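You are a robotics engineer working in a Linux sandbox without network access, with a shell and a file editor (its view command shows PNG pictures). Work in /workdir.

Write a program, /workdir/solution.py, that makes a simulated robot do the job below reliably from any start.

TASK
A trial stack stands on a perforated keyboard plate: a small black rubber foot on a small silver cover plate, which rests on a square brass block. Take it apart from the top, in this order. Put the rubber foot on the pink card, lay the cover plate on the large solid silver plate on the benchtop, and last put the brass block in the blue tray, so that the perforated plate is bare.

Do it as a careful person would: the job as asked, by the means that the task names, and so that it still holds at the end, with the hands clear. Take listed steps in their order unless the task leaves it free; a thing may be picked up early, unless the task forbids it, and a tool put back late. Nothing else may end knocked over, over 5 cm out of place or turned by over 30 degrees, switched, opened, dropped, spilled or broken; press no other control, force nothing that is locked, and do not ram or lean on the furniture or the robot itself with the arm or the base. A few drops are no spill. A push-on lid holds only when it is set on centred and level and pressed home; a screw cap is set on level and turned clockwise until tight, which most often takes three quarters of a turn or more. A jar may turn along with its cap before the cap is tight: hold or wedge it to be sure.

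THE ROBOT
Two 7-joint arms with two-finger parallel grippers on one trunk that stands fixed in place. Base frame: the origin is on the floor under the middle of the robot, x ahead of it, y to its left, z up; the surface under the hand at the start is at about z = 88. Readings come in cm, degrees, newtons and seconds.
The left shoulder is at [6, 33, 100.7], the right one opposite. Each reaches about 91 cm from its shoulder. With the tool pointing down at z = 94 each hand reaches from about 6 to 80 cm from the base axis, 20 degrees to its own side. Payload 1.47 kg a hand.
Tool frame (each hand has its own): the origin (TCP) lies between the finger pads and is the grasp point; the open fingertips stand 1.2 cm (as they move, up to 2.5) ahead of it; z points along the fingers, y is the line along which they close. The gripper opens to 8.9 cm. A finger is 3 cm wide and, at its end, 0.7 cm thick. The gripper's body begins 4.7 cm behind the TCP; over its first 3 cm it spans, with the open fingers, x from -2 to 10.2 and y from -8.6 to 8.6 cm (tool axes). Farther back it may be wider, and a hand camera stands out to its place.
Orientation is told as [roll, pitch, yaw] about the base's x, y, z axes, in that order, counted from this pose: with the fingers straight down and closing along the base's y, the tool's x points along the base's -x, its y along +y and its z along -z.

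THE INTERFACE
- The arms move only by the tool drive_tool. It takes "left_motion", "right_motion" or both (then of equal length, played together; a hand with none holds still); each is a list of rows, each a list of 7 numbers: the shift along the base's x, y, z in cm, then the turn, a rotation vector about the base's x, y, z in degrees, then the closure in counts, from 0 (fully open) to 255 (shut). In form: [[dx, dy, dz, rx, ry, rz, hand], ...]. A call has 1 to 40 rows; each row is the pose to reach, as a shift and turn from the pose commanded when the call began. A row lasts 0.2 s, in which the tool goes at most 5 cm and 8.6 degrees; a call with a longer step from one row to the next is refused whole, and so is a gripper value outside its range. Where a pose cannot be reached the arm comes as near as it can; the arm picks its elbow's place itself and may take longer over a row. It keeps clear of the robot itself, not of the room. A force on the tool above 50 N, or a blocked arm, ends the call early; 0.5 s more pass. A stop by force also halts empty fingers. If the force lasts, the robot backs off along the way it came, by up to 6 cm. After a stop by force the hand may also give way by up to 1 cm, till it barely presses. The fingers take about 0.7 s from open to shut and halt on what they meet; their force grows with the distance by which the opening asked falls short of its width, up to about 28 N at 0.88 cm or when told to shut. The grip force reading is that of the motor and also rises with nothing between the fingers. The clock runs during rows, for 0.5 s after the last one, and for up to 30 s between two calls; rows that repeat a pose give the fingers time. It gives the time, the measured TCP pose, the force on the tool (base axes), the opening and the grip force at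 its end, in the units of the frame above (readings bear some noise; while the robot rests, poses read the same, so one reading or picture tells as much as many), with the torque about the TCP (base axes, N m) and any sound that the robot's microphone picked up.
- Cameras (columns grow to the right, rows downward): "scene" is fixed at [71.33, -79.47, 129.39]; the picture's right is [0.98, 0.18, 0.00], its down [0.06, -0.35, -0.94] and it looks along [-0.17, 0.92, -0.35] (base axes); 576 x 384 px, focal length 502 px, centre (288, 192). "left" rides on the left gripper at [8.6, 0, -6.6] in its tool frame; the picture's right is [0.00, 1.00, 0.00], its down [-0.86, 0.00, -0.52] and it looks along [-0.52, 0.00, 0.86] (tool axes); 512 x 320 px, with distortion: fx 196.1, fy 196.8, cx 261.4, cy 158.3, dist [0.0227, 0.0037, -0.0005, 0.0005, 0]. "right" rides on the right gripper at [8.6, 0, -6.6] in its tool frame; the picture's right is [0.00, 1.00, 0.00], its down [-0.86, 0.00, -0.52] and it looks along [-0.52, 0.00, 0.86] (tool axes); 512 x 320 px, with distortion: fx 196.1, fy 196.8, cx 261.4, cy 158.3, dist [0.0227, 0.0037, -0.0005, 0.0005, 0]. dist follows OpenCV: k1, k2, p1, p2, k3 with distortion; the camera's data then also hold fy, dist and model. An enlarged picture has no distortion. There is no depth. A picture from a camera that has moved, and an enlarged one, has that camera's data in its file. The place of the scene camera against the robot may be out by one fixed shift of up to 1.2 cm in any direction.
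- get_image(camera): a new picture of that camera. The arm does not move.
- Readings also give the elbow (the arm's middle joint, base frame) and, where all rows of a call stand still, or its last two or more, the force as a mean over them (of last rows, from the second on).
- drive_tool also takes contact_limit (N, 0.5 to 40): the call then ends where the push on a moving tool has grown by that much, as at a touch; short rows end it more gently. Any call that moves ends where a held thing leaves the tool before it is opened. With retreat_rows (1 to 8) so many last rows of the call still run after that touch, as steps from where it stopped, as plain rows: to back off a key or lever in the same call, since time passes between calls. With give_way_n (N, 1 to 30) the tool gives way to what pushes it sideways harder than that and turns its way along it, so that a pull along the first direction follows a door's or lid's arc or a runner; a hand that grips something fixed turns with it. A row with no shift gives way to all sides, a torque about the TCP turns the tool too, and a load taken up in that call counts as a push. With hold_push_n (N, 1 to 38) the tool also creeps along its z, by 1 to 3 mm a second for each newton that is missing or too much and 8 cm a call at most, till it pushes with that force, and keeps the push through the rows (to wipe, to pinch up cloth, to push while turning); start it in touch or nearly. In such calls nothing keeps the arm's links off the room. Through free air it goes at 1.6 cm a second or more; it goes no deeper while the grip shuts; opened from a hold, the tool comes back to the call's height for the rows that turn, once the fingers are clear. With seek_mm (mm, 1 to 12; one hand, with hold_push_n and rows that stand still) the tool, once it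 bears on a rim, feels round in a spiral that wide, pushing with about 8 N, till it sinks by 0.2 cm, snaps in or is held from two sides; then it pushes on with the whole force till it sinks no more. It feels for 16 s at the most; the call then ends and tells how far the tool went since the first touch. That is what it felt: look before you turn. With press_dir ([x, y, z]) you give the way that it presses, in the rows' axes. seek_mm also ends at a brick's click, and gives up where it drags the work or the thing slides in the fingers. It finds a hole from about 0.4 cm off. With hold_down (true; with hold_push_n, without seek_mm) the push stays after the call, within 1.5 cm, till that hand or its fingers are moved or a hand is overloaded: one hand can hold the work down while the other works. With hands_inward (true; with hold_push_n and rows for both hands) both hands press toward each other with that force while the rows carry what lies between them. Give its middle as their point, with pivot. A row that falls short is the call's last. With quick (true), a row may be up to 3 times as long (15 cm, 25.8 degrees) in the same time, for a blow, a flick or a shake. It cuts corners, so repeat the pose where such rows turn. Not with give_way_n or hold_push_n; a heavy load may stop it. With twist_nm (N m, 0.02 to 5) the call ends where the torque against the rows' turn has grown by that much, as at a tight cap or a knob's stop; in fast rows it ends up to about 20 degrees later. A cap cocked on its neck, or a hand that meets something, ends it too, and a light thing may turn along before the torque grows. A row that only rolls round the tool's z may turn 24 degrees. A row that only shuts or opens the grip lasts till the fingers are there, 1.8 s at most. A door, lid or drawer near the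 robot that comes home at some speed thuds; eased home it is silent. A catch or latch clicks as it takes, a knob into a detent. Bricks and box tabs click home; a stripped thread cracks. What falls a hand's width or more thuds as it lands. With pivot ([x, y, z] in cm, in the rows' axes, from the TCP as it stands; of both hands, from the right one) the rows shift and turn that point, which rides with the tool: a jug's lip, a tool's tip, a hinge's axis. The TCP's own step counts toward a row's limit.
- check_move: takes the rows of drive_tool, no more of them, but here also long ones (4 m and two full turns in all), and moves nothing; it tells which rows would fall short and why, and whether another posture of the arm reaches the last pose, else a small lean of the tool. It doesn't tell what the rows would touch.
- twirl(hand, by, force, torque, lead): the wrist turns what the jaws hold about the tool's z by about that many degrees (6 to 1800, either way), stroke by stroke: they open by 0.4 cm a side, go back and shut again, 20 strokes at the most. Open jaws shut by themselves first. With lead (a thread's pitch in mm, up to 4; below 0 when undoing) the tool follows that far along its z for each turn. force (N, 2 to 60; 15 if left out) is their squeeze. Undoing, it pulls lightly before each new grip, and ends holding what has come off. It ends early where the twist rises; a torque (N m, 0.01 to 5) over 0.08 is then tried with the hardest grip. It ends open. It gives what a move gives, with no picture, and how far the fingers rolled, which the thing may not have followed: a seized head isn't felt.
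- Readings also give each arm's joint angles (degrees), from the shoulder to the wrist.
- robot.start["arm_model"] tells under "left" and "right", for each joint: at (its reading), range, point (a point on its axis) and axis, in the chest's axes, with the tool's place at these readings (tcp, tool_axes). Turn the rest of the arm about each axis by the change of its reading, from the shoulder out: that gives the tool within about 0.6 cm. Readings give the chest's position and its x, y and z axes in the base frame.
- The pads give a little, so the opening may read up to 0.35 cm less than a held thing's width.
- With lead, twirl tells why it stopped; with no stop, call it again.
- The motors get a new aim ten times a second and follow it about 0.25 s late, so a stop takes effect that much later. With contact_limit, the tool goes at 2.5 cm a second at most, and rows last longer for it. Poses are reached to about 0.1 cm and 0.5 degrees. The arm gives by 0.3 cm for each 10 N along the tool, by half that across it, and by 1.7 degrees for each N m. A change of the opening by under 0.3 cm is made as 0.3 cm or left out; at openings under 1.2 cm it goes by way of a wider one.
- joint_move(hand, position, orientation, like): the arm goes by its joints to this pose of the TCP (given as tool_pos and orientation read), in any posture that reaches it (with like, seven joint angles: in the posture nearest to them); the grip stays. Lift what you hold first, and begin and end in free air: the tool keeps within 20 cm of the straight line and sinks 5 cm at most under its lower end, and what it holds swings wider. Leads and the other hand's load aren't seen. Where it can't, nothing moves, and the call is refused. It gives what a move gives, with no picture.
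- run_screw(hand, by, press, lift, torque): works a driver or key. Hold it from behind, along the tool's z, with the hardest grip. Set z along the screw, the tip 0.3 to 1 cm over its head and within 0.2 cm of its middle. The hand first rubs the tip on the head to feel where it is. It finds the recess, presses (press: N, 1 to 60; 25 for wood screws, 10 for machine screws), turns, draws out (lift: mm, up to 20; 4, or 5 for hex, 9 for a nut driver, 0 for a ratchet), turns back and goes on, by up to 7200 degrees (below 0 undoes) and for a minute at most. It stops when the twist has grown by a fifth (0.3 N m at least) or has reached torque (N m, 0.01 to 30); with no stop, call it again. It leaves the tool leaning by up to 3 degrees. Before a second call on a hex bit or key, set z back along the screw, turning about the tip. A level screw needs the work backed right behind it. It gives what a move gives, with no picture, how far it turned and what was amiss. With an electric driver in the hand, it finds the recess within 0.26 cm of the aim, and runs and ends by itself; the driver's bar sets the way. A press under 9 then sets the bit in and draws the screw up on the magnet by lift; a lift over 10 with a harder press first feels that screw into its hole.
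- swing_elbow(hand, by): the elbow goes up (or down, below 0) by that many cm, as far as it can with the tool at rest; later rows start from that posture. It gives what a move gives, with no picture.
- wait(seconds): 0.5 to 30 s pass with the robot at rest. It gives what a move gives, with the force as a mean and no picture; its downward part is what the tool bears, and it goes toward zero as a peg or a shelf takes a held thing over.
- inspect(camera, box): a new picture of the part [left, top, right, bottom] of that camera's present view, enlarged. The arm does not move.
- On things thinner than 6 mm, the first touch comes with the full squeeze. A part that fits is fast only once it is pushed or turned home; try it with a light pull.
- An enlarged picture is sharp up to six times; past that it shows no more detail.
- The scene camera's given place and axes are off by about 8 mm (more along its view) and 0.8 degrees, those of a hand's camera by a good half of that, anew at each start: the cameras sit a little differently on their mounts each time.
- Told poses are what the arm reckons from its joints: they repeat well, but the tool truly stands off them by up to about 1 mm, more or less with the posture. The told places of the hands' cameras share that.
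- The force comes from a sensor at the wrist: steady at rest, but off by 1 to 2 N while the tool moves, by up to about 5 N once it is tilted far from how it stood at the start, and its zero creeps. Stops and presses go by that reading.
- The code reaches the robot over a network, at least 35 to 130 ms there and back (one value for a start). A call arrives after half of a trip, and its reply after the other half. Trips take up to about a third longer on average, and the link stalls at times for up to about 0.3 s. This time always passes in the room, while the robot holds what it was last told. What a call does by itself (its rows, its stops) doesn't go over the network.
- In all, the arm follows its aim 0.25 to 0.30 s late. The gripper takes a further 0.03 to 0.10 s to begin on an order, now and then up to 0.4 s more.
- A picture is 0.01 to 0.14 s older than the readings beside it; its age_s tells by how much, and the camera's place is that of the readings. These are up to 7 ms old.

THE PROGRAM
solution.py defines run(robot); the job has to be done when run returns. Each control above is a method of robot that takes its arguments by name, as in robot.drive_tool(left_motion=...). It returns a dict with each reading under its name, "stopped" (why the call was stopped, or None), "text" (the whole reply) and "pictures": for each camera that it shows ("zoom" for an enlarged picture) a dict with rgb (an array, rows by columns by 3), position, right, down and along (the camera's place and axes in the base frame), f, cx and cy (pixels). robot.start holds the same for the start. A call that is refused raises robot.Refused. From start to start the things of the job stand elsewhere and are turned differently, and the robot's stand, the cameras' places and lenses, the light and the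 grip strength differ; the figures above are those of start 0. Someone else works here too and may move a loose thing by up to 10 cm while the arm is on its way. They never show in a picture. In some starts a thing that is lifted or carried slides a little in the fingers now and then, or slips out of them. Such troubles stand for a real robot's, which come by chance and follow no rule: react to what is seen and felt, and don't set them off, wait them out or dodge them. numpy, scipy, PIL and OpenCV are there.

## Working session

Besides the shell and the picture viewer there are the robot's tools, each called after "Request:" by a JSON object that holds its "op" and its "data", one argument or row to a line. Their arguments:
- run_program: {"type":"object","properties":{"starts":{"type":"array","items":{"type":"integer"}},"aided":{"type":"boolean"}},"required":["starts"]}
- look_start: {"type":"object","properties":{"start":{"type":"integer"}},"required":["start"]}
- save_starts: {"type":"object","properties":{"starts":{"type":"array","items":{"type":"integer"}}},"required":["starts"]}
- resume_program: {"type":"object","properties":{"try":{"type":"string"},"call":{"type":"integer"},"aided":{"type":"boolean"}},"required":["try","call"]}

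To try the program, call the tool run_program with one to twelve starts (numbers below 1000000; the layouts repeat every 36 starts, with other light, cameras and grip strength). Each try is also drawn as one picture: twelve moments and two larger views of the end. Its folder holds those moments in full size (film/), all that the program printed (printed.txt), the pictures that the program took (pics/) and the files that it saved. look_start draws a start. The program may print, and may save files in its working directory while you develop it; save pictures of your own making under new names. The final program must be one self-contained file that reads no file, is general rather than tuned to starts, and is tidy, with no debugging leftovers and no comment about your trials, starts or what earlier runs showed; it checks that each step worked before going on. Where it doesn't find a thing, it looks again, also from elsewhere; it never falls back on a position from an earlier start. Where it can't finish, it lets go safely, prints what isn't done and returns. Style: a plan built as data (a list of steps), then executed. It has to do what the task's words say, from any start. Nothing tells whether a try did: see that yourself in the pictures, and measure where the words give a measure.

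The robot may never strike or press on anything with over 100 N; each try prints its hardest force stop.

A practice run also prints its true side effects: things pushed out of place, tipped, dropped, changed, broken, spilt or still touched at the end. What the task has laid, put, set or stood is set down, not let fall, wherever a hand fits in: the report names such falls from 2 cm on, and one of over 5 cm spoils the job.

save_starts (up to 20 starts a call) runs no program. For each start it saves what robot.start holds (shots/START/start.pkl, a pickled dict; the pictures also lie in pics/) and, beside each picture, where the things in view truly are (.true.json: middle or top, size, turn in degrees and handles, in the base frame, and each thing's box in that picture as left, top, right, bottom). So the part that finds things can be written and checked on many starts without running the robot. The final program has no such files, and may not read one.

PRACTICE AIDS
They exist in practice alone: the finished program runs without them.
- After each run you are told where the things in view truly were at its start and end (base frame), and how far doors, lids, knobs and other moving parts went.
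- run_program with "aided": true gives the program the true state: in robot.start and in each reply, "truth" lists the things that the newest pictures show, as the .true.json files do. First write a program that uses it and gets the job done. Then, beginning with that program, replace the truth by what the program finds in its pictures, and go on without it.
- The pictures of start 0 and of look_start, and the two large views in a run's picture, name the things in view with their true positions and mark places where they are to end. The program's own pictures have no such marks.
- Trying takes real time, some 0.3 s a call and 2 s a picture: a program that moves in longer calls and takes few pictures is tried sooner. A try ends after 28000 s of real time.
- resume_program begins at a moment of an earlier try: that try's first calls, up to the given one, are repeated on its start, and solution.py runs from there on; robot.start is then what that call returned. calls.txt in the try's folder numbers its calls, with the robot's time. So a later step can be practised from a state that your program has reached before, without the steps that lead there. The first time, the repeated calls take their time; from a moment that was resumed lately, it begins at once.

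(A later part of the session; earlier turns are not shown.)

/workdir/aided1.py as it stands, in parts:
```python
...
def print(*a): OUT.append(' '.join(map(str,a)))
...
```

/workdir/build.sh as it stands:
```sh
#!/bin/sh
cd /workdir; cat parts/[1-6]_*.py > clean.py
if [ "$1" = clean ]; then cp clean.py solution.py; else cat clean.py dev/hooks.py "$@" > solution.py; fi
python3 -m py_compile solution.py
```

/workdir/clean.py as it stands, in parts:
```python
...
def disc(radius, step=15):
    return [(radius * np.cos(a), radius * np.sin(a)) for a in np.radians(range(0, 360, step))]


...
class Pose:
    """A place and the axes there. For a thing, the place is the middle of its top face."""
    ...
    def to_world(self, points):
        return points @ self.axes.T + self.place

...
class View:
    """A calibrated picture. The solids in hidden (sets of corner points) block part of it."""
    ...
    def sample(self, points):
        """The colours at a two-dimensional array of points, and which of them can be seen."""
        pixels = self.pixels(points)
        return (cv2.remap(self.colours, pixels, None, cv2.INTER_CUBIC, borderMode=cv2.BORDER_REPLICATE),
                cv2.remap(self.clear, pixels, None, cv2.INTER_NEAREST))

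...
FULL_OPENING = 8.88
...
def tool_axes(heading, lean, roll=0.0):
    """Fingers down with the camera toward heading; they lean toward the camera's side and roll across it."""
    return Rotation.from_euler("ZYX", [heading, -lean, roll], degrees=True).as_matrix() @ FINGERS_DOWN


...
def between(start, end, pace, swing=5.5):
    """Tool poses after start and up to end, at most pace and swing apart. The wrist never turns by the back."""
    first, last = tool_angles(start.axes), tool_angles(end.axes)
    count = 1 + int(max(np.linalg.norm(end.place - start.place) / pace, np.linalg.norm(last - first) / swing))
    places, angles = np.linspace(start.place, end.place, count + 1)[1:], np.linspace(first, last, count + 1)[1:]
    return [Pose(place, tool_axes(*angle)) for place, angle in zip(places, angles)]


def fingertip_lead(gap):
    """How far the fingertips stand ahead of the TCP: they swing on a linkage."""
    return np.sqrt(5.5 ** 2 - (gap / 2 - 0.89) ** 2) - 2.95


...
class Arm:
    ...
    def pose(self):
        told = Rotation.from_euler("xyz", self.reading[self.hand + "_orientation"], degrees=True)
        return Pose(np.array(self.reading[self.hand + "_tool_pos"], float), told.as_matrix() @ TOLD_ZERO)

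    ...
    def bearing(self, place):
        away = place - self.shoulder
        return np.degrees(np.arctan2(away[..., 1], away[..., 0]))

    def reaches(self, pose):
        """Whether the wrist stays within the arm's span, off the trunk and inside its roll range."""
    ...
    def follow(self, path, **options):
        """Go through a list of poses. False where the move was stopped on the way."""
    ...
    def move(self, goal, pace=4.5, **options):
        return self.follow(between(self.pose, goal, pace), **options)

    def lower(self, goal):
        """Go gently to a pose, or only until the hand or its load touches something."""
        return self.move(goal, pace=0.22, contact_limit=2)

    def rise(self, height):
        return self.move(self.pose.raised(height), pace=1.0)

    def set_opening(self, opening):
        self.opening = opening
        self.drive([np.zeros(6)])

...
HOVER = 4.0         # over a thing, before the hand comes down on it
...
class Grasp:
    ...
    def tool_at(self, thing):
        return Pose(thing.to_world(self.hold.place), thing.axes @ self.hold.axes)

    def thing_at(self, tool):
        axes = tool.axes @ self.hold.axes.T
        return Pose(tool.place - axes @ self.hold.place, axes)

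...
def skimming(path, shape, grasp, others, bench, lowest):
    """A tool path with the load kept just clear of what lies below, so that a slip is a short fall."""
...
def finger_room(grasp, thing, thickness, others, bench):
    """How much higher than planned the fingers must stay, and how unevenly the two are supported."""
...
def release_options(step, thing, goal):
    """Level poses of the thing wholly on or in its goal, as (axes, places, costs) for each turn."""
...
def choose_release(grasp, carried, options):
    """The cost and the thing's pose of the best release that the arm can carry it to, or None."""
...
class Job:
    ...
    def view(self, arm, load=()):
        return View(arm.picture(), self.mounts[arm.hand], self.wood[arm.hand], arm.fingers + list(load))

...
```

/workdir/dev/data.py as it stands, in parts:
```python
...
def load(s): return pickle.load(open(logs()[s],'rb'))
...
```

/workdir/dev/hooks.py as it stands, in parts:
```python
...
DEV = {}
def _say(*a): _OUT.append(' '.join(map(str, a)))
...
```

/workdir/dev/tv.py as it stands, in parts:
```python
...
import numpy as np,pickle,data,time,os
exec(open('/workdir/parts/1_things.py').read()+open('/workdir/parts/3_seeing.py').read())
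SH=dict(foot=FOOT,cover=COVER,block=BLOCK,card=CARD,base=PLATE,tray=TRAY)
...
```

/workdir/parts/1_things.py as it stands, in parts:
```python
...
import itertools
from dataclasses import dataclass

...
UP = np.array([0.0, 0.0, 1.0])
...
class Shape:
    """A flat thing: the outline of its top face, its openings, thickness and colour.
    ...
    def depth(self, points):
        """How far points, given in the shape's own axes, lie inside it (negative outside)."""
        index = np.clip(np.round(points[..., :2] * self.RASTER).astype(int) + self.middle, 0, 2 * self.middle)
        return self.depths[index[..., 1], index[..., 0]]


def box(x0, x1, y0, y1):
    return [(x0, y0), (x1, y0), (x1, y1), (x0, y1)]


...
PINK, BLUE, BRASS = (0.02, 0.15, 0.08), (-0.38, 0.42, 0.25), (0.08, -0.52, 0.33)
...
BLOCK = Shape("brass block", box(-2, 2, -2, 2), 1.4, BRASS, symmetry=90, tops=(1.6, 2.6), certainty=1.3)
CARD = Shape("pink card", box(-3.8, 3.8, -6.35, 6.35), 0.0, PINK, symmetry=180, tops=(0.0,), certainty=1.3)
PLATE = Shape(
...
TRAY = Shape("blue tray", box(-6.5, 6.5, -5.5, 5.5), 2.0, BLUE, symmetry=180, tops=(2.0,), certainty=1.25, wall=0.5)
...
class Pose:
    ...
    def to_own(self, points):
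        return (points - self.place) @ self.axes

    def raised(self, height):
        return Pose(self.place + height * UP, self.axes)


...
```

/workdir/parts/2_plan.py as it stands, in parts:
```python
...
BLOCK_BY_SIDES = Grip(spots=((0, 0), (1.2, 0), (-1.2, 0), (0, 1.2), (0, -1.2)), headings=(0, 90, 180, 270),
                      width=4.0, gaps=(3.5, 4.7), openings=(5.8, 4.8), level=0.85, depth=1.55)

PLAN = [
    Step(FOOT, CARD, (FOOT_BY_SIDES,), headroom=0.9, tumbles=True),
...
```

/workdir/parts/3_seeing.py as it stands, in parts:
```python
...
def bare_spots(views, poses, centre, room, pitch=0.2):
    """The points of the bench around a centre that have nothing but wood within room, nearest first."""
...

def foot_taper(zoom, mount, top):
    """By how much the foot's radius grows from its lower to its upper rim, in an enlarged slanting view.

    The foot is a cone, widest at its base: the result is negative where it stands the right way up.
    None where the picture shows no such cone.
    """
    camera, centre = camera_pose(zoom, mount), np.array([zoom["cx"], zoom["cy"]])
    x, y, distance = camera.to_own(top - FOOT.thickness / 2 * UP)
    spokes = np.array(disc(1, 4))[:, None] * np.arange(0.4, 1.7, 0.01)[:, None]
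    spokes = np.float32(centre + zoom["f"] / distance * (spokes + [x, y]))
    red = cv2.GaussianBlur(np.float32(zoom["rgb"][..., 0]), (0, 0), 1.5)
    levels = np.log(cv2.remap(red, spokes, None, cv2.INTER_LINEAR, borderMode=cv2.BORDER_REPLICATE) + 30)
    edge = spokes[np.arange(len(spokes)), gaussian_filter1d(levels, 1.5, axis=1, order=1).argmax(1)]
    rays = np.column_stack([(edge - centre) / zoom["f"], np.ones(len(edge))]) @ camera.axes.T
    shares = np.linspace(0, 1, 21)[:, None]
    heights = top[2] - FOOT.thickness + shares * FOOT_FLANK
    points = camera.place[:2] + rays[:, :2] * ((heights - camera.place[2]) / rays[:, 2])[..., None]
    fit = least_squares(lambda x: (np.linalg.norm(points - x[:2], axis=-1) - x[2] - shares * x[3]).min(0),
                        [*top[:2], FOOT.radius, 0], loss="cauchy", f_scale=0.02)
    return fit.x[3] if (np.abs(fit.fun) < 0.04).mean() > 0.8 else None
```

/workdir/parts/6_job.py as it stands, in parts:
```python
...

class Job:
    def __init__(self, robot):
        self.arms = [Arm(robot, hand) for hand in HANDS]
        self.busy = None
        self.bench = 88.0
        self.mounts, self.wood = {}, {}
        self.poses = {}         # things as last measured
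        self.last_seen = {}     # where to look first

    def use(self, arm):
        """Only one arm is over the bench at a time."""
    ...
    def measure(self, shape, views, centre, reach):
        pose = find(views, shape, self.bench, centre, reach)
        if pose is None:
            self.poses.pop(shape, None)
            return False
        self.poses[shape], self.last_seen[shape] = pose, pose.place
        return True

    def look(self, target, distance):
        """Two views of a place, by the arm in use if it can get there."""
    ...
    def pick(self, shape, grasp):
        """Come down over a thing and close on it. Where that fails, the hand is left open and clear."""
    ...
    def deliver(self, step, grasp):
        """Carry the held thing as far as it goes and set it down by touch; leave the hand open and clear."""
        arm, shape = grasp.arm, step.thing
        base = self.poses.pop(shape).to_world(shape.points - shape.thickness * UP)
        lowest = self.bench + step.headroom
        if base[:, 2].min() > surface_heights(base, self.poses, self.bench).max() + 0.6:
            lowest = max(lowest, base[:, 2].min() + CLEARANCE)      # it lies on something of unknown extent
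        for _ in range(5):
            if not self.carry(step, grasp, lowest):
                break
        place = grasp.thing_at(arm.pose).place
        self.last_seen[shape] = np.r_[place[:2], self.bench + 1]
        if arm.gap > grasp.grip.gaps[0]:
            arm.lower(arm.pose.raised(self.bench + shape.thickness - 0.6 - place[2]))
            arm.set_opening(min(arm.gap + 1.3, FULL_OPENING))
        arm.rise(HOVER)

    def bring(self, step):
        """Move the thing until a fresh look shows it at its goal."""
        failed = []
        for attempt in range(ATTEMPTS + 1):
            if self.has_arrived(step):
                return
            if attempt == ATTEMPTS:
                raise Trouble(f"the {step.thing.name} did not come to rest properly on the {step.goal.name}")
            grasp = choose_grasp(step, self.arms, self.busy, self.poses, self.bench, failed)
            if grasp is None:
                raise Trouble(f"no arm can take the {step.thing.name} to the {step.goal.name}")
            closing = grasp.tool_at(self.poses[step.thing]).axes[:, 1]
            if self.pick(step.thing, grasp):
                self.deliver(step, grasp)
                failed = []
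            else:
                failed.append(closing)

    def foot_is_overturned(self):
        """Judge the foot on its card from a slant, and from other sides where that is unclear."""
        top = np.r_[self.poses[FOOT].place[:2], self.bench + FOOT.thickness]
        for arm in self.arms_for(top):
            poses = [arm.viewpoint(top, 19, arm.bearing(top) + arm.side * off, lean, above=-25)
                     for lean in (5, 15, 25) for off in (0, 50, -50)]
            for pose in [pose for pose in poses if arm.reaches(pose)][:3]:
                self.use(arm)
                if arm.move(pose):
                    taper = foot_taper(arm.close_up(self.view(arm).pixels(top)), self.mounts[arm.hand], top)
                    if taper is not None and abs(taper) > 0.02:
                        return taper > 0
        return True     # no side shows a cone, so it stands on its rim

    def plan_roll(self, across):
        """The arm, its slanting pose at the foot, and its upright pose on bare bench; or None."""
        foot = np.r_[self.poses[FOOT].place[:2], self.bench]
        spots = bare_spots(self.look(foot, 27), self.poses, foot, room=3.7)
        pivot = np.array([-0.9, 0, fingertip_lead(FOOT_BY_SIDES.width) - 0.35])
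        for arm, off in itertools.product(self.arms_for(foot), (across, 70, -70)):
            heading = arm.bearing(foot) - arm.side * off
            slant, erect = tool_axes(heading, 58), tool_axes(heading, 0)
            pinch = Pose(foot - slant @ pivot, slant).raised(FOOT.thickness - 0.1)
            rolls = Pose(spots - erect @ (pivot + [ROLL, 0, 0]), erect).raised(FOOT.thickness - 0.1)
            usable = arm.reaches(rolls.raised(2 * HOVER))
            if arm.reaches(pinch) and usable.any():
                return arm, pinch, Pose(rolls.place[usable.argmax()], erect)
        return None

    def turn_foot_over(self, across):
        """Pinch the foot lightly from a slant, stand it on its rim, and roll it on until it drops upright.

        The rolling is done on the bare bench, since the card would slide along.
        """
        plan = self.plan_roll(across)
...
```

```bash
cd /workdir && cat > dev/stain2.py <<'E'
import pickle, numpy as np, cv2, sys, glob
sys.path.insert(0, '.')
import clean as C
def tarnish(view, pose):
    line = np.arange(-1.5, 1.51, 0.15)
    grid = np.dstack(np.meshgrid(line, line, [0]))
    b = view.sample(pose.to_world(grid))[0][..., 2]
    m = np.linalg.norm(grid, axis=-1) > 0.55
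    g = np.array(np.gradient(b, 0.15))[:, m]
    g -= np.median(g, axis=1, keepdims=True)
    return np.percentile(np.hypot(*g), 80), b
R = []
for f in sorted(glob.glob('runs/01[6-9]*/log.pkl') + glob.glob('runs/02*/log.pkl')):
    for e in pickle.load(open(f, 'rb')):
        if e['shape'] != 'brass block' or len(e['views']) != 2 or not e['pose']: continue
        t = [tarnish(C.View(p, *a), C.Pose(*e['pose'])) for p, a in e['views']]
        R.append((f.split('/')[1], [round(float(x[0]), 2) for x in t], [x[1] for x in t]))
R.sort(key=lambda r: min(r[1]))
for r in R[:10] + [R[len(R)//2]]: print(r[:2])
im = np.hstack([np.vstack([np.clip(128 + 300 * (b - np.median(b)), 0, 255) for b in r[2]]) for r in R[:10]])
cv2.imwrite('v/st.png', cv2.resize(np.uint8(im), None, fx=5, fy=5, interpolation=cv2.INTER_NEAREST))
E
python3 dev/stain2.py
```

```text
('025_start23', [0.06, 0.06])
('024_start31', [0.74, 0.12])
('024_start34', [0.34, 0.18])
('016_start9', [0.49, 0.19])
('026_start48', [0.5, 0.19])
('016_start2', [0.51, 0.2])
('025_start0', [0.67, 0.21])
('026_start38', [0.52, 0.21])
('026_start40', [0.38, 0.21])
('016_start12', [0.37, 0.22])
('026_start45', [0.35, 0.61])
```

View /workdir/v/st.png

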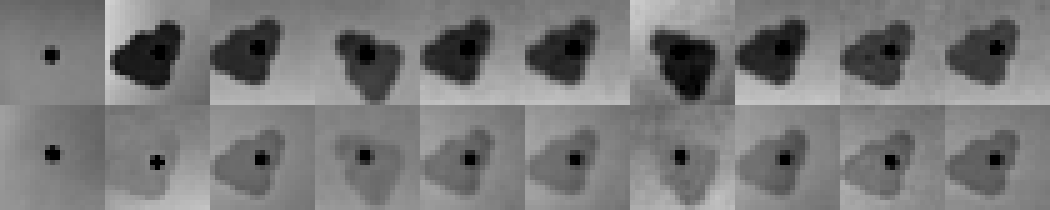

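```bash
cd /workdir && sed -i 's/R.sort(key=lambda r: min(r\[1\]))/R.sort(key=lambda r: max(r[1]) - 9 * (r[0] == "025_start23"))/' dev/stain2.py && python3 dev/stain2.py
```

```text
('025_start23', [0.06, 0.06])
('025_start23', [0.5, 0.25])
('025_start23', [0.4, 0.57])
('017_start20', [0.33, 0.27])
('024_start33', [0.33, 0.27])
('024_start34', [0.34, 0.18])
('026_start43', [0.33, 0.35])
('024_start32', [0.3, 0.36])
('025_start0', [0.36, 0.24])
('016_start12', [0.37, 0.22])
('016_start8', [0.38, 0.51])
```

View /workdir/v/st.png

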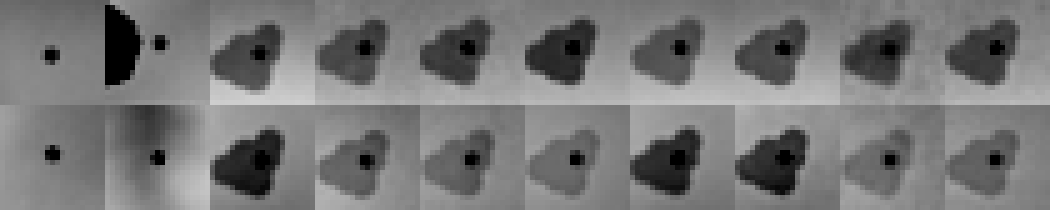

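```bash
cd /workdir && python3 - <<'E'
s = open('dev/stain2.py').read()
s = s.replace("    return np.percentile(np.hypot(*g), 80), b", """    spokes = np.array([(*d, 0) for d in C.disc(1)])[:, None] * np.arange(0.45, 1.7, 0.1)[:, None]
    lev = view.sample(pose.to_world(spokes))[0][..., 2]
    return np.median((lev[:, 2:] - lev[:, :-2]).max(1)), b""")
open('dev/stain3.py', 'w').write(s)
E
python3 dev/stain3.py
```

```text
('025_start23', [0.01, 0.02])
('025_start23', [0.02, 0.04])
('025_start23', [0.23, 0.3])
('025_start0', [0.16, 0.1])
('017_start20', [0.17, 0.18])
('024_start33', [0.18, 0.15])
('016_start2', [0.19, 0.11])
('025_start2', [0.19, 0.18])
('026_start49', [0.19, 0.14])
('016_start12', [0.2, 0.14])
('026_start43', [0.26, 0.15])
```

```bash
cd /workdir && python3 - <<'E'
def sub(f, a, b):
    s = open(f).read(); assert s.count(a) == 1, (f, a, s.count(a)); open(f, 'w').write(s.replace(a, b))
sub('parts/1_things.py', '''CARD = Shape("pink card"''', '''BLOCK_ON_EDGE = Shape("brass block", box(-2, 2, -0.7, 0.7), 4.0, BRASS, symmetry=180, tops=(4.0, 4.4), certainty=1.35)
CARD = Shape("pink card"''')
sub('parts/2_plan.py', '''PLAN = [''', '''TIPPING_GRIPS = {       # for turning the block back after a fall, by how it lies
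    BLOCK: replace(BLOCK_BY_SIDES, depth=1.0),
    BLOCK_ON_EDGE: replace(BLOCK_BY_SIDES, headings=(90, 270), depth=2.2),
}

PLAN = [''')
sub('parts/1_things.py', 'from dataclasses import dataclass', 'from dataclasses import dataclass, replace')
sub('parts/3_seeing.py', '''def foot_taper(''', '''def shows_tarnish(views, block):
    """Only the block's top face has a dark patch round the hole: most ways outward cross its edge."""
    spokes = np.array([(*point, 0) for point in disc(1)])[:, None] * np.arange(0.45, 1.7, 0.1)[:, None]
    levels = np.array([view.sample(block.to_world(spokes))[0][..., 2] for view in views])
    return np.median((levels[..., 2:] - levels[..., :-2]).max(2), axis=1).max() > 0.08


def foot_taper(''')
sub('parts/6_job.py', '''        """Carry the held thing as far as it goes and set it down by touch; leave the hand open and clear."""
''', '''        """Carry the held thing as far as it goes and set it down by touch. False where it slipped out."""
''')
sub('parts/6_job.py', '''        if arm.gap > grasp.grip.gaps[0]:
            arm.lower(arm.pose.raised(self.bench + shape.thickness - 0.6 - place[2]))
            arm.set_opening(min(arm.gap + 1.3, FULL_OPENING))
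        arm.rise(HOVER)
''', '''        held = arm.gap > grasp.grip.gaps[0]
        if held:
            arm.lower(arm.pose.raised(self.bench + shape.thickness - 0.6 - place[2]))
            held = arm.gap > grasp.grip.gaps[0]
            arm.set_opening(min(arm.gap + 1.3, FULL_OPENING))
        arm.rise(HOVER)
        return held
''')
sub('parts/6_job.py', '''            if self.pick(step.thing, grasp):
                self.deliver(step, grasp)
                failed = []
            else:
                failed.append(closing)
''', '''            if self.pick(step.thing, grasp):
                failed = []
                if not self.deliver(step, grasp) and step.thing is BLOCK:
                    self.right_block()
            else:
                failed.append(closing)

    def plan_tipping(self, shape, facing):
        """A grasp with the fingers leaning back, and a pose over bare bench with them far forward; or None."""
        grip, thing = TIPPING_GRIPS[shape], self.poses[shape]
        others = {other: pose for other, pose in self.poses.items() if other is not shape}
        place = np.r_[thing.place[:2], self.bench]
        spots = bare_spots(self.look(place, 27), self.poses, place, room=5)
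        plans = []
        for arm, heading, opening, off in itertools.product(self.arms, grip.headings, grip.openings, (15, 65)):
            axes = tool_axes(heading, TIPPING_LEANS[0])
            grasp = Grasp(arm, grip, opening, Pose(-fingertip_lead(grip.width) * axes[:, 2] - grip.depth * UP, axes))
            tool = grasp.tool_at(thing)
            ends = Pose(spots + HOVER * UP, tool_axes(arm.bearing(place) - arm.side * off, TIPPING_LEANS[1]))
            usable = arm.reaches(ends) & arm.reaches(ends.raised(HOVER))
            if arm.reaches(tool.raised(HOVER)) and usable.any():
                end = Pose(ends.place[usable.argmax()], ends.axes)
                lift, uneven = finger_room(grasp, thing, shape.thickness, others, self.bench)
                cost = 15 * lift + 8 * uneven + 0.1 * np.linalg.norm(end.place - place) - opening
                cost -= 20 * facing @ tool.axes[:, 0] + tool.axes[:, 0] @ end.axes[:, 0]
                plans.append((cost, grasp, end))
        return min(plans, key=lambda plan: plan[0])[1:] if plans else None

    def tip_block(self, shape, facing):
        """Give the block a quarter turn, always the same way. Gives the side toward which it last went over."""
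        plan = self.plan_tipping(shape, facing)
        if plan is None or not self.pick(shape, plan[0]):
            return facing
        grasp, end = plan
        arm = grasp.arm
        del self.poses[shape]
        path = [arm.pose] + between(arm.pose, end, 1.2)
        lifted, *path = skimming(path, shape, grasp, self.poses, self.bench, self.bench + 1.5)
        if arm.move(lifted, pace=0.7) and arm.follow(path):
            arm.lower(arm.pose.raised(-HOVER))
        self.last_seen[BLOCK] = np.r_[grasp.thing_at(arm.pose).place[:2], self.bench + 1]
        arm.set_opening(grasp.opening)
        arm.rise(HOVER)
        return end.axes[:, 2] * [1, 1, 0]

    def right_block(self):
        """After a fall, tip the block on until it lies flat with its tarnished face up."""
        facing = np.zeros(3)
        for _ in range(6):
            place = self.last_seen[BLOCK]
            views = self.look(place, 22)
            flat, standing = (self.measure(shape, views, place, 14) for shape in (BLOCK, BLOCK_ON_EDGE))
            if not (flat or standing) or flat and shows_tarnish(views, self.poses[BLOCK]):
                break
            facing = self.tip_block(BLOCK if flat else BLOCK_ON_EDGE, facing)
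        self.poses.pop(BLOCK_ON_EDGE, None)
''')
sub('parts/6_job.py', '''

class Job:''', '''TIPPING_LEANS = (-15, 65)               # of the fingers, before and after a quarter turn of the block


class Job:''')
E
sed -n 1,12p parts/6_job.py
cat > dev/x_rim.py <<'E'

# dev: let go of the block near the tray's rim, several times, to try the recovery
_carry = Job.carry
def _setup(robot):
    DEV['robot'] = robot
    DEV['rng'] = np.random.default_rng(int(robot.start['pictures']['scene']['rgb'].sum()) + SEED)
    DEV['left'] = 1
DEV['setup'] = _setup
def _truth(arm):
    for cam in (arm.hand, 'scene'):
        T = [t for t in DEV['robot'].get_image(camera=cam)['truth'] if t['name'] == 'brass case foot' and 'centre' in t]
        if T: return T[0]['centre'], T[0]['tilt']
def _c(s, step, grasp, lowest):
    if step.thing is not BLOCK or not DEV['left']: return _carry(s, step, grasp, lowest)
    rng = DEV['rng']
    arm, carried = grasp.arm, grasp.thing_at(grasp.arm.pose)
    choice = choose_release(grasp, carried, release_options(step, carried, s.poses[step.goal]))
    path = [arm.pose] + between(arm.pose, grasp.tool_at(choice[1]), .15, 1)
    lifted, *path = skimming(path, step.thing, grasp, s.poses, s.bench, lowest)
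    P = np.array([grasp.thing_at(p).place for p in path])
    d = rng.choice([rng.uniform(-1.3, -.2), rng.uniform(.7, 1.6)])
    n = np.argmax(TRAY.depth(s.poses[TRAY].to_own(P)) > d)
    DEV['left'] -= 1
    arm.follow(between(arm.pose, lifted, .7)); arm.follow(path[:n + 1][::-1][::5][::-1])
    arm.set_opening(min(8.88, arm.gap + 1.2)); arm.rise(2.5); arm.set_opening(0)
    print('dropped at', round(d, 2), _truth(arm)); _say(' DROPPED')
    return False
Job.carry = _c
_tb = Job.tip_block
def _t2(s, shape, facing):
    _say(' TIP', shape.thickness, facing); r = _tb(s, shape, facing); print('tipped', shape.thickness, _truth(s.busy)); return r
Job.tip_block = _t2
SEED = 0
E
./build.sh dev/x_rim.py
```

```text
# ---------------------------------------------------------------- doing the job

WORK_MIDDLE, WORK_REACH = np.array([58.0, -5.0]), 48        # the part of the bench that the arms can serve
SURVEY_SPOTS = [(72, 12), (42, 12), (42, -24), (72, -18)]   # views of these cover it
ATTEMPTS = 14
ROLL = 1.7                              # the way over which the foot rolls from its rim onto its base
ROLL_HEADINGS = (70, 70, -20, 70, 25)   # off the arm's bearing, one for each attempt at righting the foot
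TIPPING_LEANS = (-15, 65)               # of the fingers, before and after a quarter turn of the block


class Job:
    def __init__(self, robot):
```

Request:
{"op": "run_program", "data": {
  "starts": [0,5,13,23,22,9],
  "aided": true
}}

```text
start 0: the program ran to its end; ended at 224 s after 138 calls; force stops 0; side effects: none; picture: runs/027_start0/film.png
truly, at the start (base frame, cm): rubber foot middle [71.5, 9.4, 90.4], turned -90.0 degrees; index card middle [53.5, 13.0, 88.0], turned -90.0 degrees; arrow key cover plate middle [71.5, 9.3, 89.9], turned -90.0 degrees; short base plate middle [80.7, -8.6, 88.1], turned -91.0 degrees; brass case foot middle [71.5, 9.2, 89.0], turned -90.0 degrees; finished parts tray top [47.7, -11.4, 88.3], turned -143.0 degrees; finished parts tray middle [47.7, -11.4, 89.0], turned -143.0 degrees; red test key middle [65.0, -33.6, 91.5], slid to -0.0 (shut 0.0, open 0.4); yellow test key middle [65.0, -36.0, 91.5], slid to -0.0 (shut 0.0, open 0.4); divider strip middle [75.0, 24.3, 88.1], turned -91.0 degrees; key tester middle [68.0, -38.0, 89.4], turned -90.0 degrees; number-pad switch plate middle [80.0, 9.4, 88.1], turned -89.0 degrees
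truly, at the end (base frame, cm): rubber foot middle [53.5, 13.0, 88.4], turned -86.0 degrees; index card middle [53.5, 13.0, 88.0], turned -90.0 degrees; arrow key cover plate middle [79.2, -7.9, 88.4], turned -20.0 degrees; short base plate middle [80.7, -8.6, 88.1], turned -91.0 degrees; brass case foot middle [46.5, -12.6, 89.1], turned -49.0 degrees; finished parts tray top [46.4, -12.6, 88.3], turned -144.0 degrees; yellow test key middle [65.0, -36.0, 91.5], slid to -0.0 (shut 0.0, open 0.4); red test key middle [65.0, -33.6, 91.5], slid to -0.0 (shut 0.0, open 0.4); key tester middle [68.0, -38.0, 89.4], turned -90.0 degrees
truly, parts that move: red test key slides from 0 (shut) to 4 (open) mm: -0 at the start, -0 to -0 on the way, -0 at the end; yellow test key slides from 0 (shut) to 4 (open) mm: -0 at the start, -0 to -0 on the way, -0 at the end; blue test key slides from 0 (shut) to 4 (open) mm: -0 at the start, -0 to -0 on the way, -0 at the end; green test key slides from 0 (shut) to 4 (open) mm: -0 at the start, -0 to -0 on the way, -0 at the end; key tester switch turns from 9 (shut) to -9 (open) degrees: 9 at the start, 9 to 9 on the way, 9 at the end
dropped at -0.77 ([54.7, -8.3, 88.7], 0)
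Done: rubber foot to the pink card.
Done: cover plate to the solid plate.
Done: brass block to the blue tray.
grasps 5 short 0 lost 0 slid 0 turns 0 blocked 0 elbow 108.7 none 2

start 5: the program ran to its end; ended at 211 s after 131 calls; force stops 0; side effects: none; picture: runs/027_start5/film.png
truly, at the start (base frame, cm): rubber foot middle [71.5, -0.6, 90.4], turned -90.0 degrees; index card middle [53.5, 3.0, 88.0], turned -90.0 degrees; arrow key cover plate middle [71.5, -0.7, 89.9], turned -90.0 degrees; short base plate middle [80.7, -18.6, 88.1], turned -91.0 degrees; brass case foot middle [71.5, -0.8, 89.0], turned -90.0 degrees; finished parts tray top [51.0, -36.6, 88.3], turned -14.0 degrees; finished parts tray middle [51.0, -36.6, 89.0], turned -14.0 degrees
truly, at the end (base frame, cm): rubber foot middle [53.5, 3.0, 88.4], turned -88.0 degrees; index card middle [53.5, 3.0, 88.0], turned -90.0 degrees; arrow key cover plate middle [80.8, -18.5, 88.4], turned -151.0 degrees; short base plate middle [80.7, -18.6, 88.1], turned -91.0 degrees; brass case foot middle [50.1, -39.8, 89.1], turned -102.0 degrees; finished parts tray top [50.0, -39.7, 88.3], turned -20.0 degrees; finished parts tray middle [50.0, -39.7, 89.0], turned -20.0 degrees; blue test key middle [65.0, -50.8, 91.5], slid to -0.0 (shut 0.0, open 0.4); green test key middle [65.0, -48.4, 91.5], slid to -0.0 (shut 0.0, open 0.4); yellow test key middle [65.0, -46.0, 91.5], slid to -0.0 (shut 0.0, open 0.4); red test key middle [65.0, -43.6, 91.5], slid to -0.0 (shut 0.0, open 0.4); red-stem key switch middle [64.7, -61.5, 89.2], turned -66.0 degrees; key tester middle [68.0, -48.0, 89.4], turned -90.0 degrees; brown-stem key switch middle [64.7, -64.8, 89.2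], turned -96.0 degrees; key tester switch middle [69.8, -52.4, 90.8], turned to 9.0 degrees (shut 9.0, open -9.0); blue-stem key switch middle [64.6, -69.0, 89.2], turned -71.0 degrees
truly, parts that move: yellow test key slides from 0 (shut) to 4 (open) mm: -0 at the start, -0 to -0 on the way, -0 at the end; green test key slides from 0 (shut) to 4 (open) mm: -0 at the start, -0 to -0 on the way, -0 at the end; red test key slides from 0 (shut) to 4 (open) mm: -0 at the start, -0 to -0 on the way, -0 at the end; blue test key slides from 0 (shut) to 4 (open) mm: -0 at the start, -0 to -0 on the way, -0 at the end; key tester switch turns from 9 (shut) to -9 (open) degrees: 9 at the start, 9 to 9 on the way, 9 at the end
dropped at -0.29 ([53.7, -31.2, 88.7], 0)
Done: rubber foot to the pink card.
Done: cover plate to the solid plate.
Done: brass block to the blue tray.
grasps 4 short 0 lost 0 slid 0 turns 0 blocked 0 elbow 113.1 none 1

start 13: the program ran to its end; ended at 310 s after 196 calls; force stops 0; side effects: none; picture: runs/027_start13/film.png
truly, at the start (base frame, cm): rubber foot middle [61.5, 14.4, 90.4], turned -90.0 degrees; index card middle [43.5, 18.0, 88.0], turned -90.0 degrees; arrow key cover plate middle [61.5, 14.3, 89.9], turned -90.0 degrees; short base plate middle [70.7, -3.6, 88.1], turned -91.0 degrees; brass case foot middle [61.5, 14.2, 89.0], turned -90.0 degrees; finished parts tray top [30.5, 13.1, 88.3], turned -146.0 degrees; finished parts tray middle [30.5, 13.1, 89.0], turned -146.0 degrees; red test key middle [55.0, -28.6, 91.5], slid to -0.0 (shut 0.0, open 0.4); yellow test key middle [55.0, -31.0, 91.5], slid to -0.0 (shut 0.0, open 0.4); green test key middle [55.0, -33.4, 91.5], slid to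 -0.0 (shut 0.0, open 0.4); blue test key middle [55.0, -35.8, 91.5], slid to -0.0 (shut 0.0, open 0.4); key tester middle [58.0, -33.0, 89.4], turned -90.0 degrees; number-pad switch plate middle [70.0, 14.4, 88.1], turned -89.0 degrees; divider strip middle [65.0, 29.3, 88.1], turned -91.0 degrees
truly, at the end (base frame, cm): rubber foot middle [43.9, 18.3, 88.4], turned -84.0 degrees; index card middle [44.0, 18.6, 88.0], turned -90.0 degrees; arrow key cover plate middle [69.8, -3.4, 88.4], turned 35.0 degrees; short base plate middle [70.8, -3.5, 88.1], turned -91.0 degrees; brass case foot middle [27.1, 10.3, 89.1], turned -86.0 degrees; finished parts tray top [27.1, 10.4, 88.3], turned -167.0 degrees; keycap middle [53.0, -62.8, 91.1], turned -90.0 degrees; brown-stem key switch middle [54.7, -49.8, 89.2], turned -96.0 degrees; blue-stem key switch middle [54.6, -54.0, 89.2], turned -71.0 degrees; red-stem key switch middle [54.7, -46.5, 89.2], turned -66.0 degrees; keycap middle [53.0, -66.0, 91.1], turned -90.0 degrees; blue test key middle [55.0, -35.8, 91.5], slid to -0.0 (shut 0.0, open 0.4); switch tray middle [56.5, -50.0, 88.9], turned -88.0 degrees; green test key middle [55.0, -33.4, 91.5], slid to -0.0 (shut 0.0, open 0.4); keycap display block middle [53.0, -66.0, 89.3], turned -90.0 degrees; keycap middle [53.0, -69.2, 91.1], turned -90.0 degrees
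truly, parts that move: red test key slides from 0 (shut) to 4 (open) mm: -0 at the start, -0 to -0 on the way, -0 at the end; yellow test key slides from 0 (shut) to 4 (open) mm: -0 at the start, -0 to -0 on the way, -0 at the end; green test key slides from 0 (shut) to 4 (open) mm: -0 at the start, -0 to -0 on the way, -0 at the end; blue test key slides from 0 (shut) to 4 (open) mm: -0 at the start, -0 to -0 on the way, -0 at the end; key tester switch turns from 9 (shut) to -9 (open) degrees: 9 at the start, 9 to 9 on the way, 9 at the end; soldering heat dial turns from 0 (shut) to 180 (open) degrees: -0 at the start, -0 to -0 on the way, -0 at the end
dropped at -0.44 ([39.8, 14.4, 88.7], 1)
Done: rubber foot to the pink card.
Done: cover plate to the solid plate.
Done: brass block to the blue tray.
grasps 6 short 0 lost 0 slid 1 turns 0 blocked 0 elbow 112.51 none 7

start 23: the program ran to its end; ended at 248 s after 150 calls; force stops 0; side effects: none; picture: runs/027_start23/film.png
truly, at the start (base frame, cm): rubber foot middle [61.5, -0.6, 90.4], turned -90.0 degrees; index card middle [43.5, 3.0, 88.0], turned -90.0 degrees; arrow key cover plate middle [61.5, -0.7, 89.9], turned -90.0 degrees; short base plate middle [70.7, -18.6, 88.1], turned -91.0 degrees; brass case foot middle [61.5, -0.8, 89.0], turned -90.0 degrees; finished parts tray top [35.8, -12.4, 88.3], turned -6.0 degrees; finished parts tray middle [35.8, -12.4, 89.0], turned -6.0 degrees; divider strip middle [65.0, 14.3, 88.1], turned -91.0 degrees; red test key middle [55.0, -43.6, 91.5], slid to -0.0 (shut 0.0, open 0.4); yellow test key middle [55.0, -46.0, 91.5], slid to -0.0 (shut 0.0, open 0.4); five-light frame plate middle [66.4, 34.0, 88.2], turned -91.0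 degrees; number-pad switch plate middle [70.0, -0.6, 88.1], turned -89.0 degrees; green test key middle [55.0, -48.4, 91.5], slid to -0.0 (shut 0.0, open 0.4); blue test key middle [55.0, -50.8, 91.5], slid to -0.0 (shut 0.0, open 0.4)
truly, at the end (base frame, cm): rubber foot middle [43.6, 2.8, 88.4], turned -87.0 degrees; index card middle [43.5, 3.0, 88.0], turned -90.0 degrees; arrow key cover plate middle [70.8, -18.5, 88.4], turned -90.0 degrees; short base plate middle [70.7, -18.6, 88.1], turned -91.0 degrees; brass case foot middle [35.8, -12.8, 89.1], turned -43.0 degrees; finished parts tray top [35.7, -12.4, 88.3], turned -6.0 degrees; blue test key middle [55.0, -50.8, 91.5], slid to -0.0 (shut 0.0, open 0.4); green test key middle [55.0, -48.4, 91.5], slid to -0.0 (shut 0.0, open 0.4); yellow test key middle [55.0, -46.0, 91.5], slid to -0.0 (shut 0.0, open 0.4); red test key middle [55.0, -43.6, 91.5], slid to -0.0 (shut 0.0, open 0.4); red-stem key switch middle [54.7, -61.5, 89.2], turned -66.0 degrees; key tester middle [58.0, -48.0, 89.4], turned -90.0 degrees; key tester switch middle [59.8, -52.4, 90.8], turned to 9.0 degrees (shut 9.0, open -9.0); brown-stem key switch middle [54.7, -64.8, 89.2], turned -96.0 degrees; red-stem key switch middle [58.4, -61.2, 89.2], turned -91.0 degrees; switch tray middle [56.5, -65.0, 88.9], turned -88.0 degrees
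truly, parts that move: red test key slides from 0 (shut) to 4 (open) mm: -0 at the start, -0 to -0 on the way, -0 at the end; yellow test key slides from 0 (shut) to 4 (open) mm: -0 at the start, -0 to -0 on the way, -0 at the end; green test key slides from 0 (shut) to 4 (open) mm: -0 at the start, -0 to -0 on the way, -0 at the end; blue test key slides from 0 (shut) to 4 (open) mm: -0 at the start, -0 to -0 on the way, -0 at the end; key tester switch turns from 9 (shut) to -9 (open) degrees: 9 at the start, 9 to 9 on the way, 9 at the end
dropped at -0.42 ([44.7, -9.1, 90.0], 90)
tipped 4.0 ([53.3, -6.4, 88.7], 0)
Done: rubber foot to the pink card.
Done: cover plate to the solid plate.
Done: brass block to the blue tray.
grasps 4 short 0 lost 0 slid 0 turns 0 blocked 0 elbow 112.89 none 3

start 22: the program ran to its end; ended at 247 s after 152 calls; force stops 0; side effects: none; picture: runs/027_start22/film.png
truly, at the start (base frame, cm): rubber foot middle [66.5, 9.4, 90.4], turned -90.0 degrees; index card middle [48.5, 13.0, 88.0], turned -90.0 degrees; arrow key cover plate middle [66.5, 9.3, 89.9], turned -90.0 degrees; short base plate middle [75.7, -8.5, 88.1], turned -91.0 degrees; brass case foot middle [66.5, 9.3, 89.0], turned -90.0 degrees; finished parts tray top [47.7, -8.3, 88.3], turned 81.0 degrees; finished parts tray middle [47.7, -8.3, 89.0], turned 81.0 degrees; red test key middle [60.0, -33.6, 91.5], slid to -0.0 (shut 0.0, open 0.4); yellow test key middle [60.0, -36.0, 91.5], slid to -0.0 (shut 0.0, open 0.4); green test key middle [60.0, -38.4, 91.5], slid to -0.0 (shut 0.0, open 0.4)
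truly, at the end (base frame, cm): rubber foot middle [48.5, 13.0, 88.4], turned -90.0 degrees; index card middle [48.5, 13.0, 88.0], turned -90.0 degrees; arrow key cover plate middle [75.7, -8.6, 88.4], turned -149.0 degrees; short base plate middle [75.7, -8.5, 88.1], turned -91.0 degrees; brass case foot middle [47.7, -8.3, 89.1], turned -78.0 degrees; finished parts tray top [47.7, -8.3, 88.3], turned 81.0 degrees; blue test key middle [60.0, -40.8, 91.5], slid to -0.0 (shut 0.0, open 0.4); red-stem key switch middle [59.7, -51.5, 89.2], turned -66.0 degrees; brown-stem key switch middle [59.7, -54.7, 89.2], turned -96.0 degrees; green test key middle [60.0, -38.4, 91.5], slid to -0.0 (shut 0.0, open 0.4); blue-stem key switch middle [59.6, -59.0, 89.2], turned -71.0 degrees; yellow test key middle [60.0, -36.0, 91.5], slid to -0.0 (shut 0.0, open 0.4); keycap middle [58.0, -67.8, 91.1], turned -90.0 degrees; switch tray middle [61.5, -55.0, 88.9], turned -88.0 degrees; red test key middle [60.0, -33.6, 91.5], slid to -0.0 (shut 0.0, open 0.4); brown-stem key switch middle [63.4, -55.0, 89.2], turned -66.0 degrees
truly, parts that move: red test key slides from 0 (shut) to 4 (open) mm: -0 at the start, -0 to -0 on the way, -0 at the end; yellow test key slides from 0 (shut) to 4 (open) mm: -0 at the start, -0 to -0 on the way, -0 at the end; green test key slides from 0 (shut) to 4 (open) mm: -0 at the start, -0 to -0 on the way, -0 at the end; blue test key slides from 0 (shut) to 4 (open) mm: -0 at the start, -0 to -0 on the way, -0 at the end; key tester switch turns from 9 (shut) to -9 (open) degrees: 9 at the start, 9 to 9 on the way, 9 at the end
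dropped at -0.38 ([54.0, -0.4, 90.0], 90)
tipped 4.0 ([58.3, -6.4, 88.7], 0)
Done: rubber foot to the pink card.
Done: cover plate to the solid plate.
Done: brass block to the blue tray.
grasps 4 short 0 lost 0 slid 0 turns 0 blocked 0 elbow 112.99 none 4

start 9: the program ran to its end; ended at 214 s after 131 calls; force stops 0; side effects: none; picture: runs/027_start9/film.png
truly, at the start (base frame, cm): rubber foot middle [61.5, 4.4, 90.4], turned -90.0 degrees; index card middle [43.5, 8.0, 88.0], turned -90.0 degrees; arrow key cover plate middle [61.5, 4.3, 89.9], turned -90.0 degrees; short base plate middle [70.7, -13.6, 88.1], turned -91.0 degrees; brass case foot middle [61.5, 4.2, 89.0], turned -90.0 degrees; finished parts tray top [39.2, -23.5, 88.3], turned -35.0 degrees; finished parts tray middle [39.2, -23.5, 89.0], turned -35.0 degrees; divider strip middle [65.0, 19.3, 88.1], turned -91.0 degrees; red test key middle [55.0, -38.6, 91.5], slid to -0.0 (shut 0.0, open 0.4); number-pad switch plate middle [70.0, 4.4, 88.1], turned -89.0 degrees; yellow test key middle [55.0, -41.0, 91.5], slid to -0.0 (shut 0.0, open 0.4); green test key middle [55.0, -43.4, 91.5], slid to -0.0 (shut 0.0, open 0.4); blue test key middle [55.0, -45.8, 91.5], slid to -0.0 (shut 0.0, open 0.4); five-light frame plate middle [66.4, 39.0, 88.2], turned -91.0 degrees; key tester middle [58.0, -43.0, 89.4], turned -90.0 degrees
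truly, at the end (base frame, cm): rubber foot middle [43.5, 7.8, 88.4], turned -91.0 degrees; index card middle [43.5, 8.0, 88.0], turned -90.0 degrees; arrow key cover plate middle [70.7, -13.5, 88.4], turned -90.0 degrees; short base plate middle [70.7, -13.6, 88.1], turned -91.0 degrees; brass case foot middle [37.2, -26.9, 89.1], turned -120.0 degrees; finished parts tray top [37.2, -26.7, 88.3], turned -28.0 degrees; blue test key middle [55.0, -45.8, 91.5], slid to -0.0 (shut 0.0, open 0.4); green test key middle [55.0, -43.4, 91.5], slid to -0.0 (shut 0.0, open 0.4); yellow test key middle [55.0, -41.0, 91.5], slid to -0.0 (shut 0.0, open 0.4); red test key middle [55.0, -38.6, 91.5], slid to -0.0 (shut 0.0, open 0.4); brown-stem key switch middle [54.7, -59.8, 89.2], turned -96.0 degrees; finished parts tray middle [37.2, -26.7, 89.0], turned -28.0 degrees; key tester switch middle [59.8, -47.4, 90.8], turned to 9.0 degrees (shut 9.0, open -9.0); key tester middle [58.0, -43.0, 89.4], turned -90.0 degrees; blue-stem key switch middle [54.6, -64.0, 89.2], turned -71.0 degrees; switch tray middle [56.5, -60.0, 88.9], turned -88.0 degrees
truly, parts that move: red test key slides from 0 (shut) to 4 (open) mm: -0 at the start, -0 to -0 on the way, -0 at the end; yellow test key slides from 0 (shut) to 4 (open) mm: -0 at the start, -0 to -0 on the way, -0 at the end; green test key slides from 0 (shut) to 4 (open) mm: -0 at the start, -0 to -0 on the way, -0 at the end; blue test key slides from 0 (shut) to 4 (open) mm: -0 at the start, -0 to -0 on the way, -0 at the end; key tester switch turns from 9 (shut) to -9 (open) degrees: 9 at the start, 9 to 9 on the way, 9 at the end
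dropped at -0.57 ([41.6, -18.4, 88.7], 0)
Done: rubber foot to the pink card.
Done: cover plate to the solid plate.
Done: brass block to the blue tray.
grasps 4 short 0 lost 0 slid 0 turns 0 blocked 0 elbow 112.0 none 2
```

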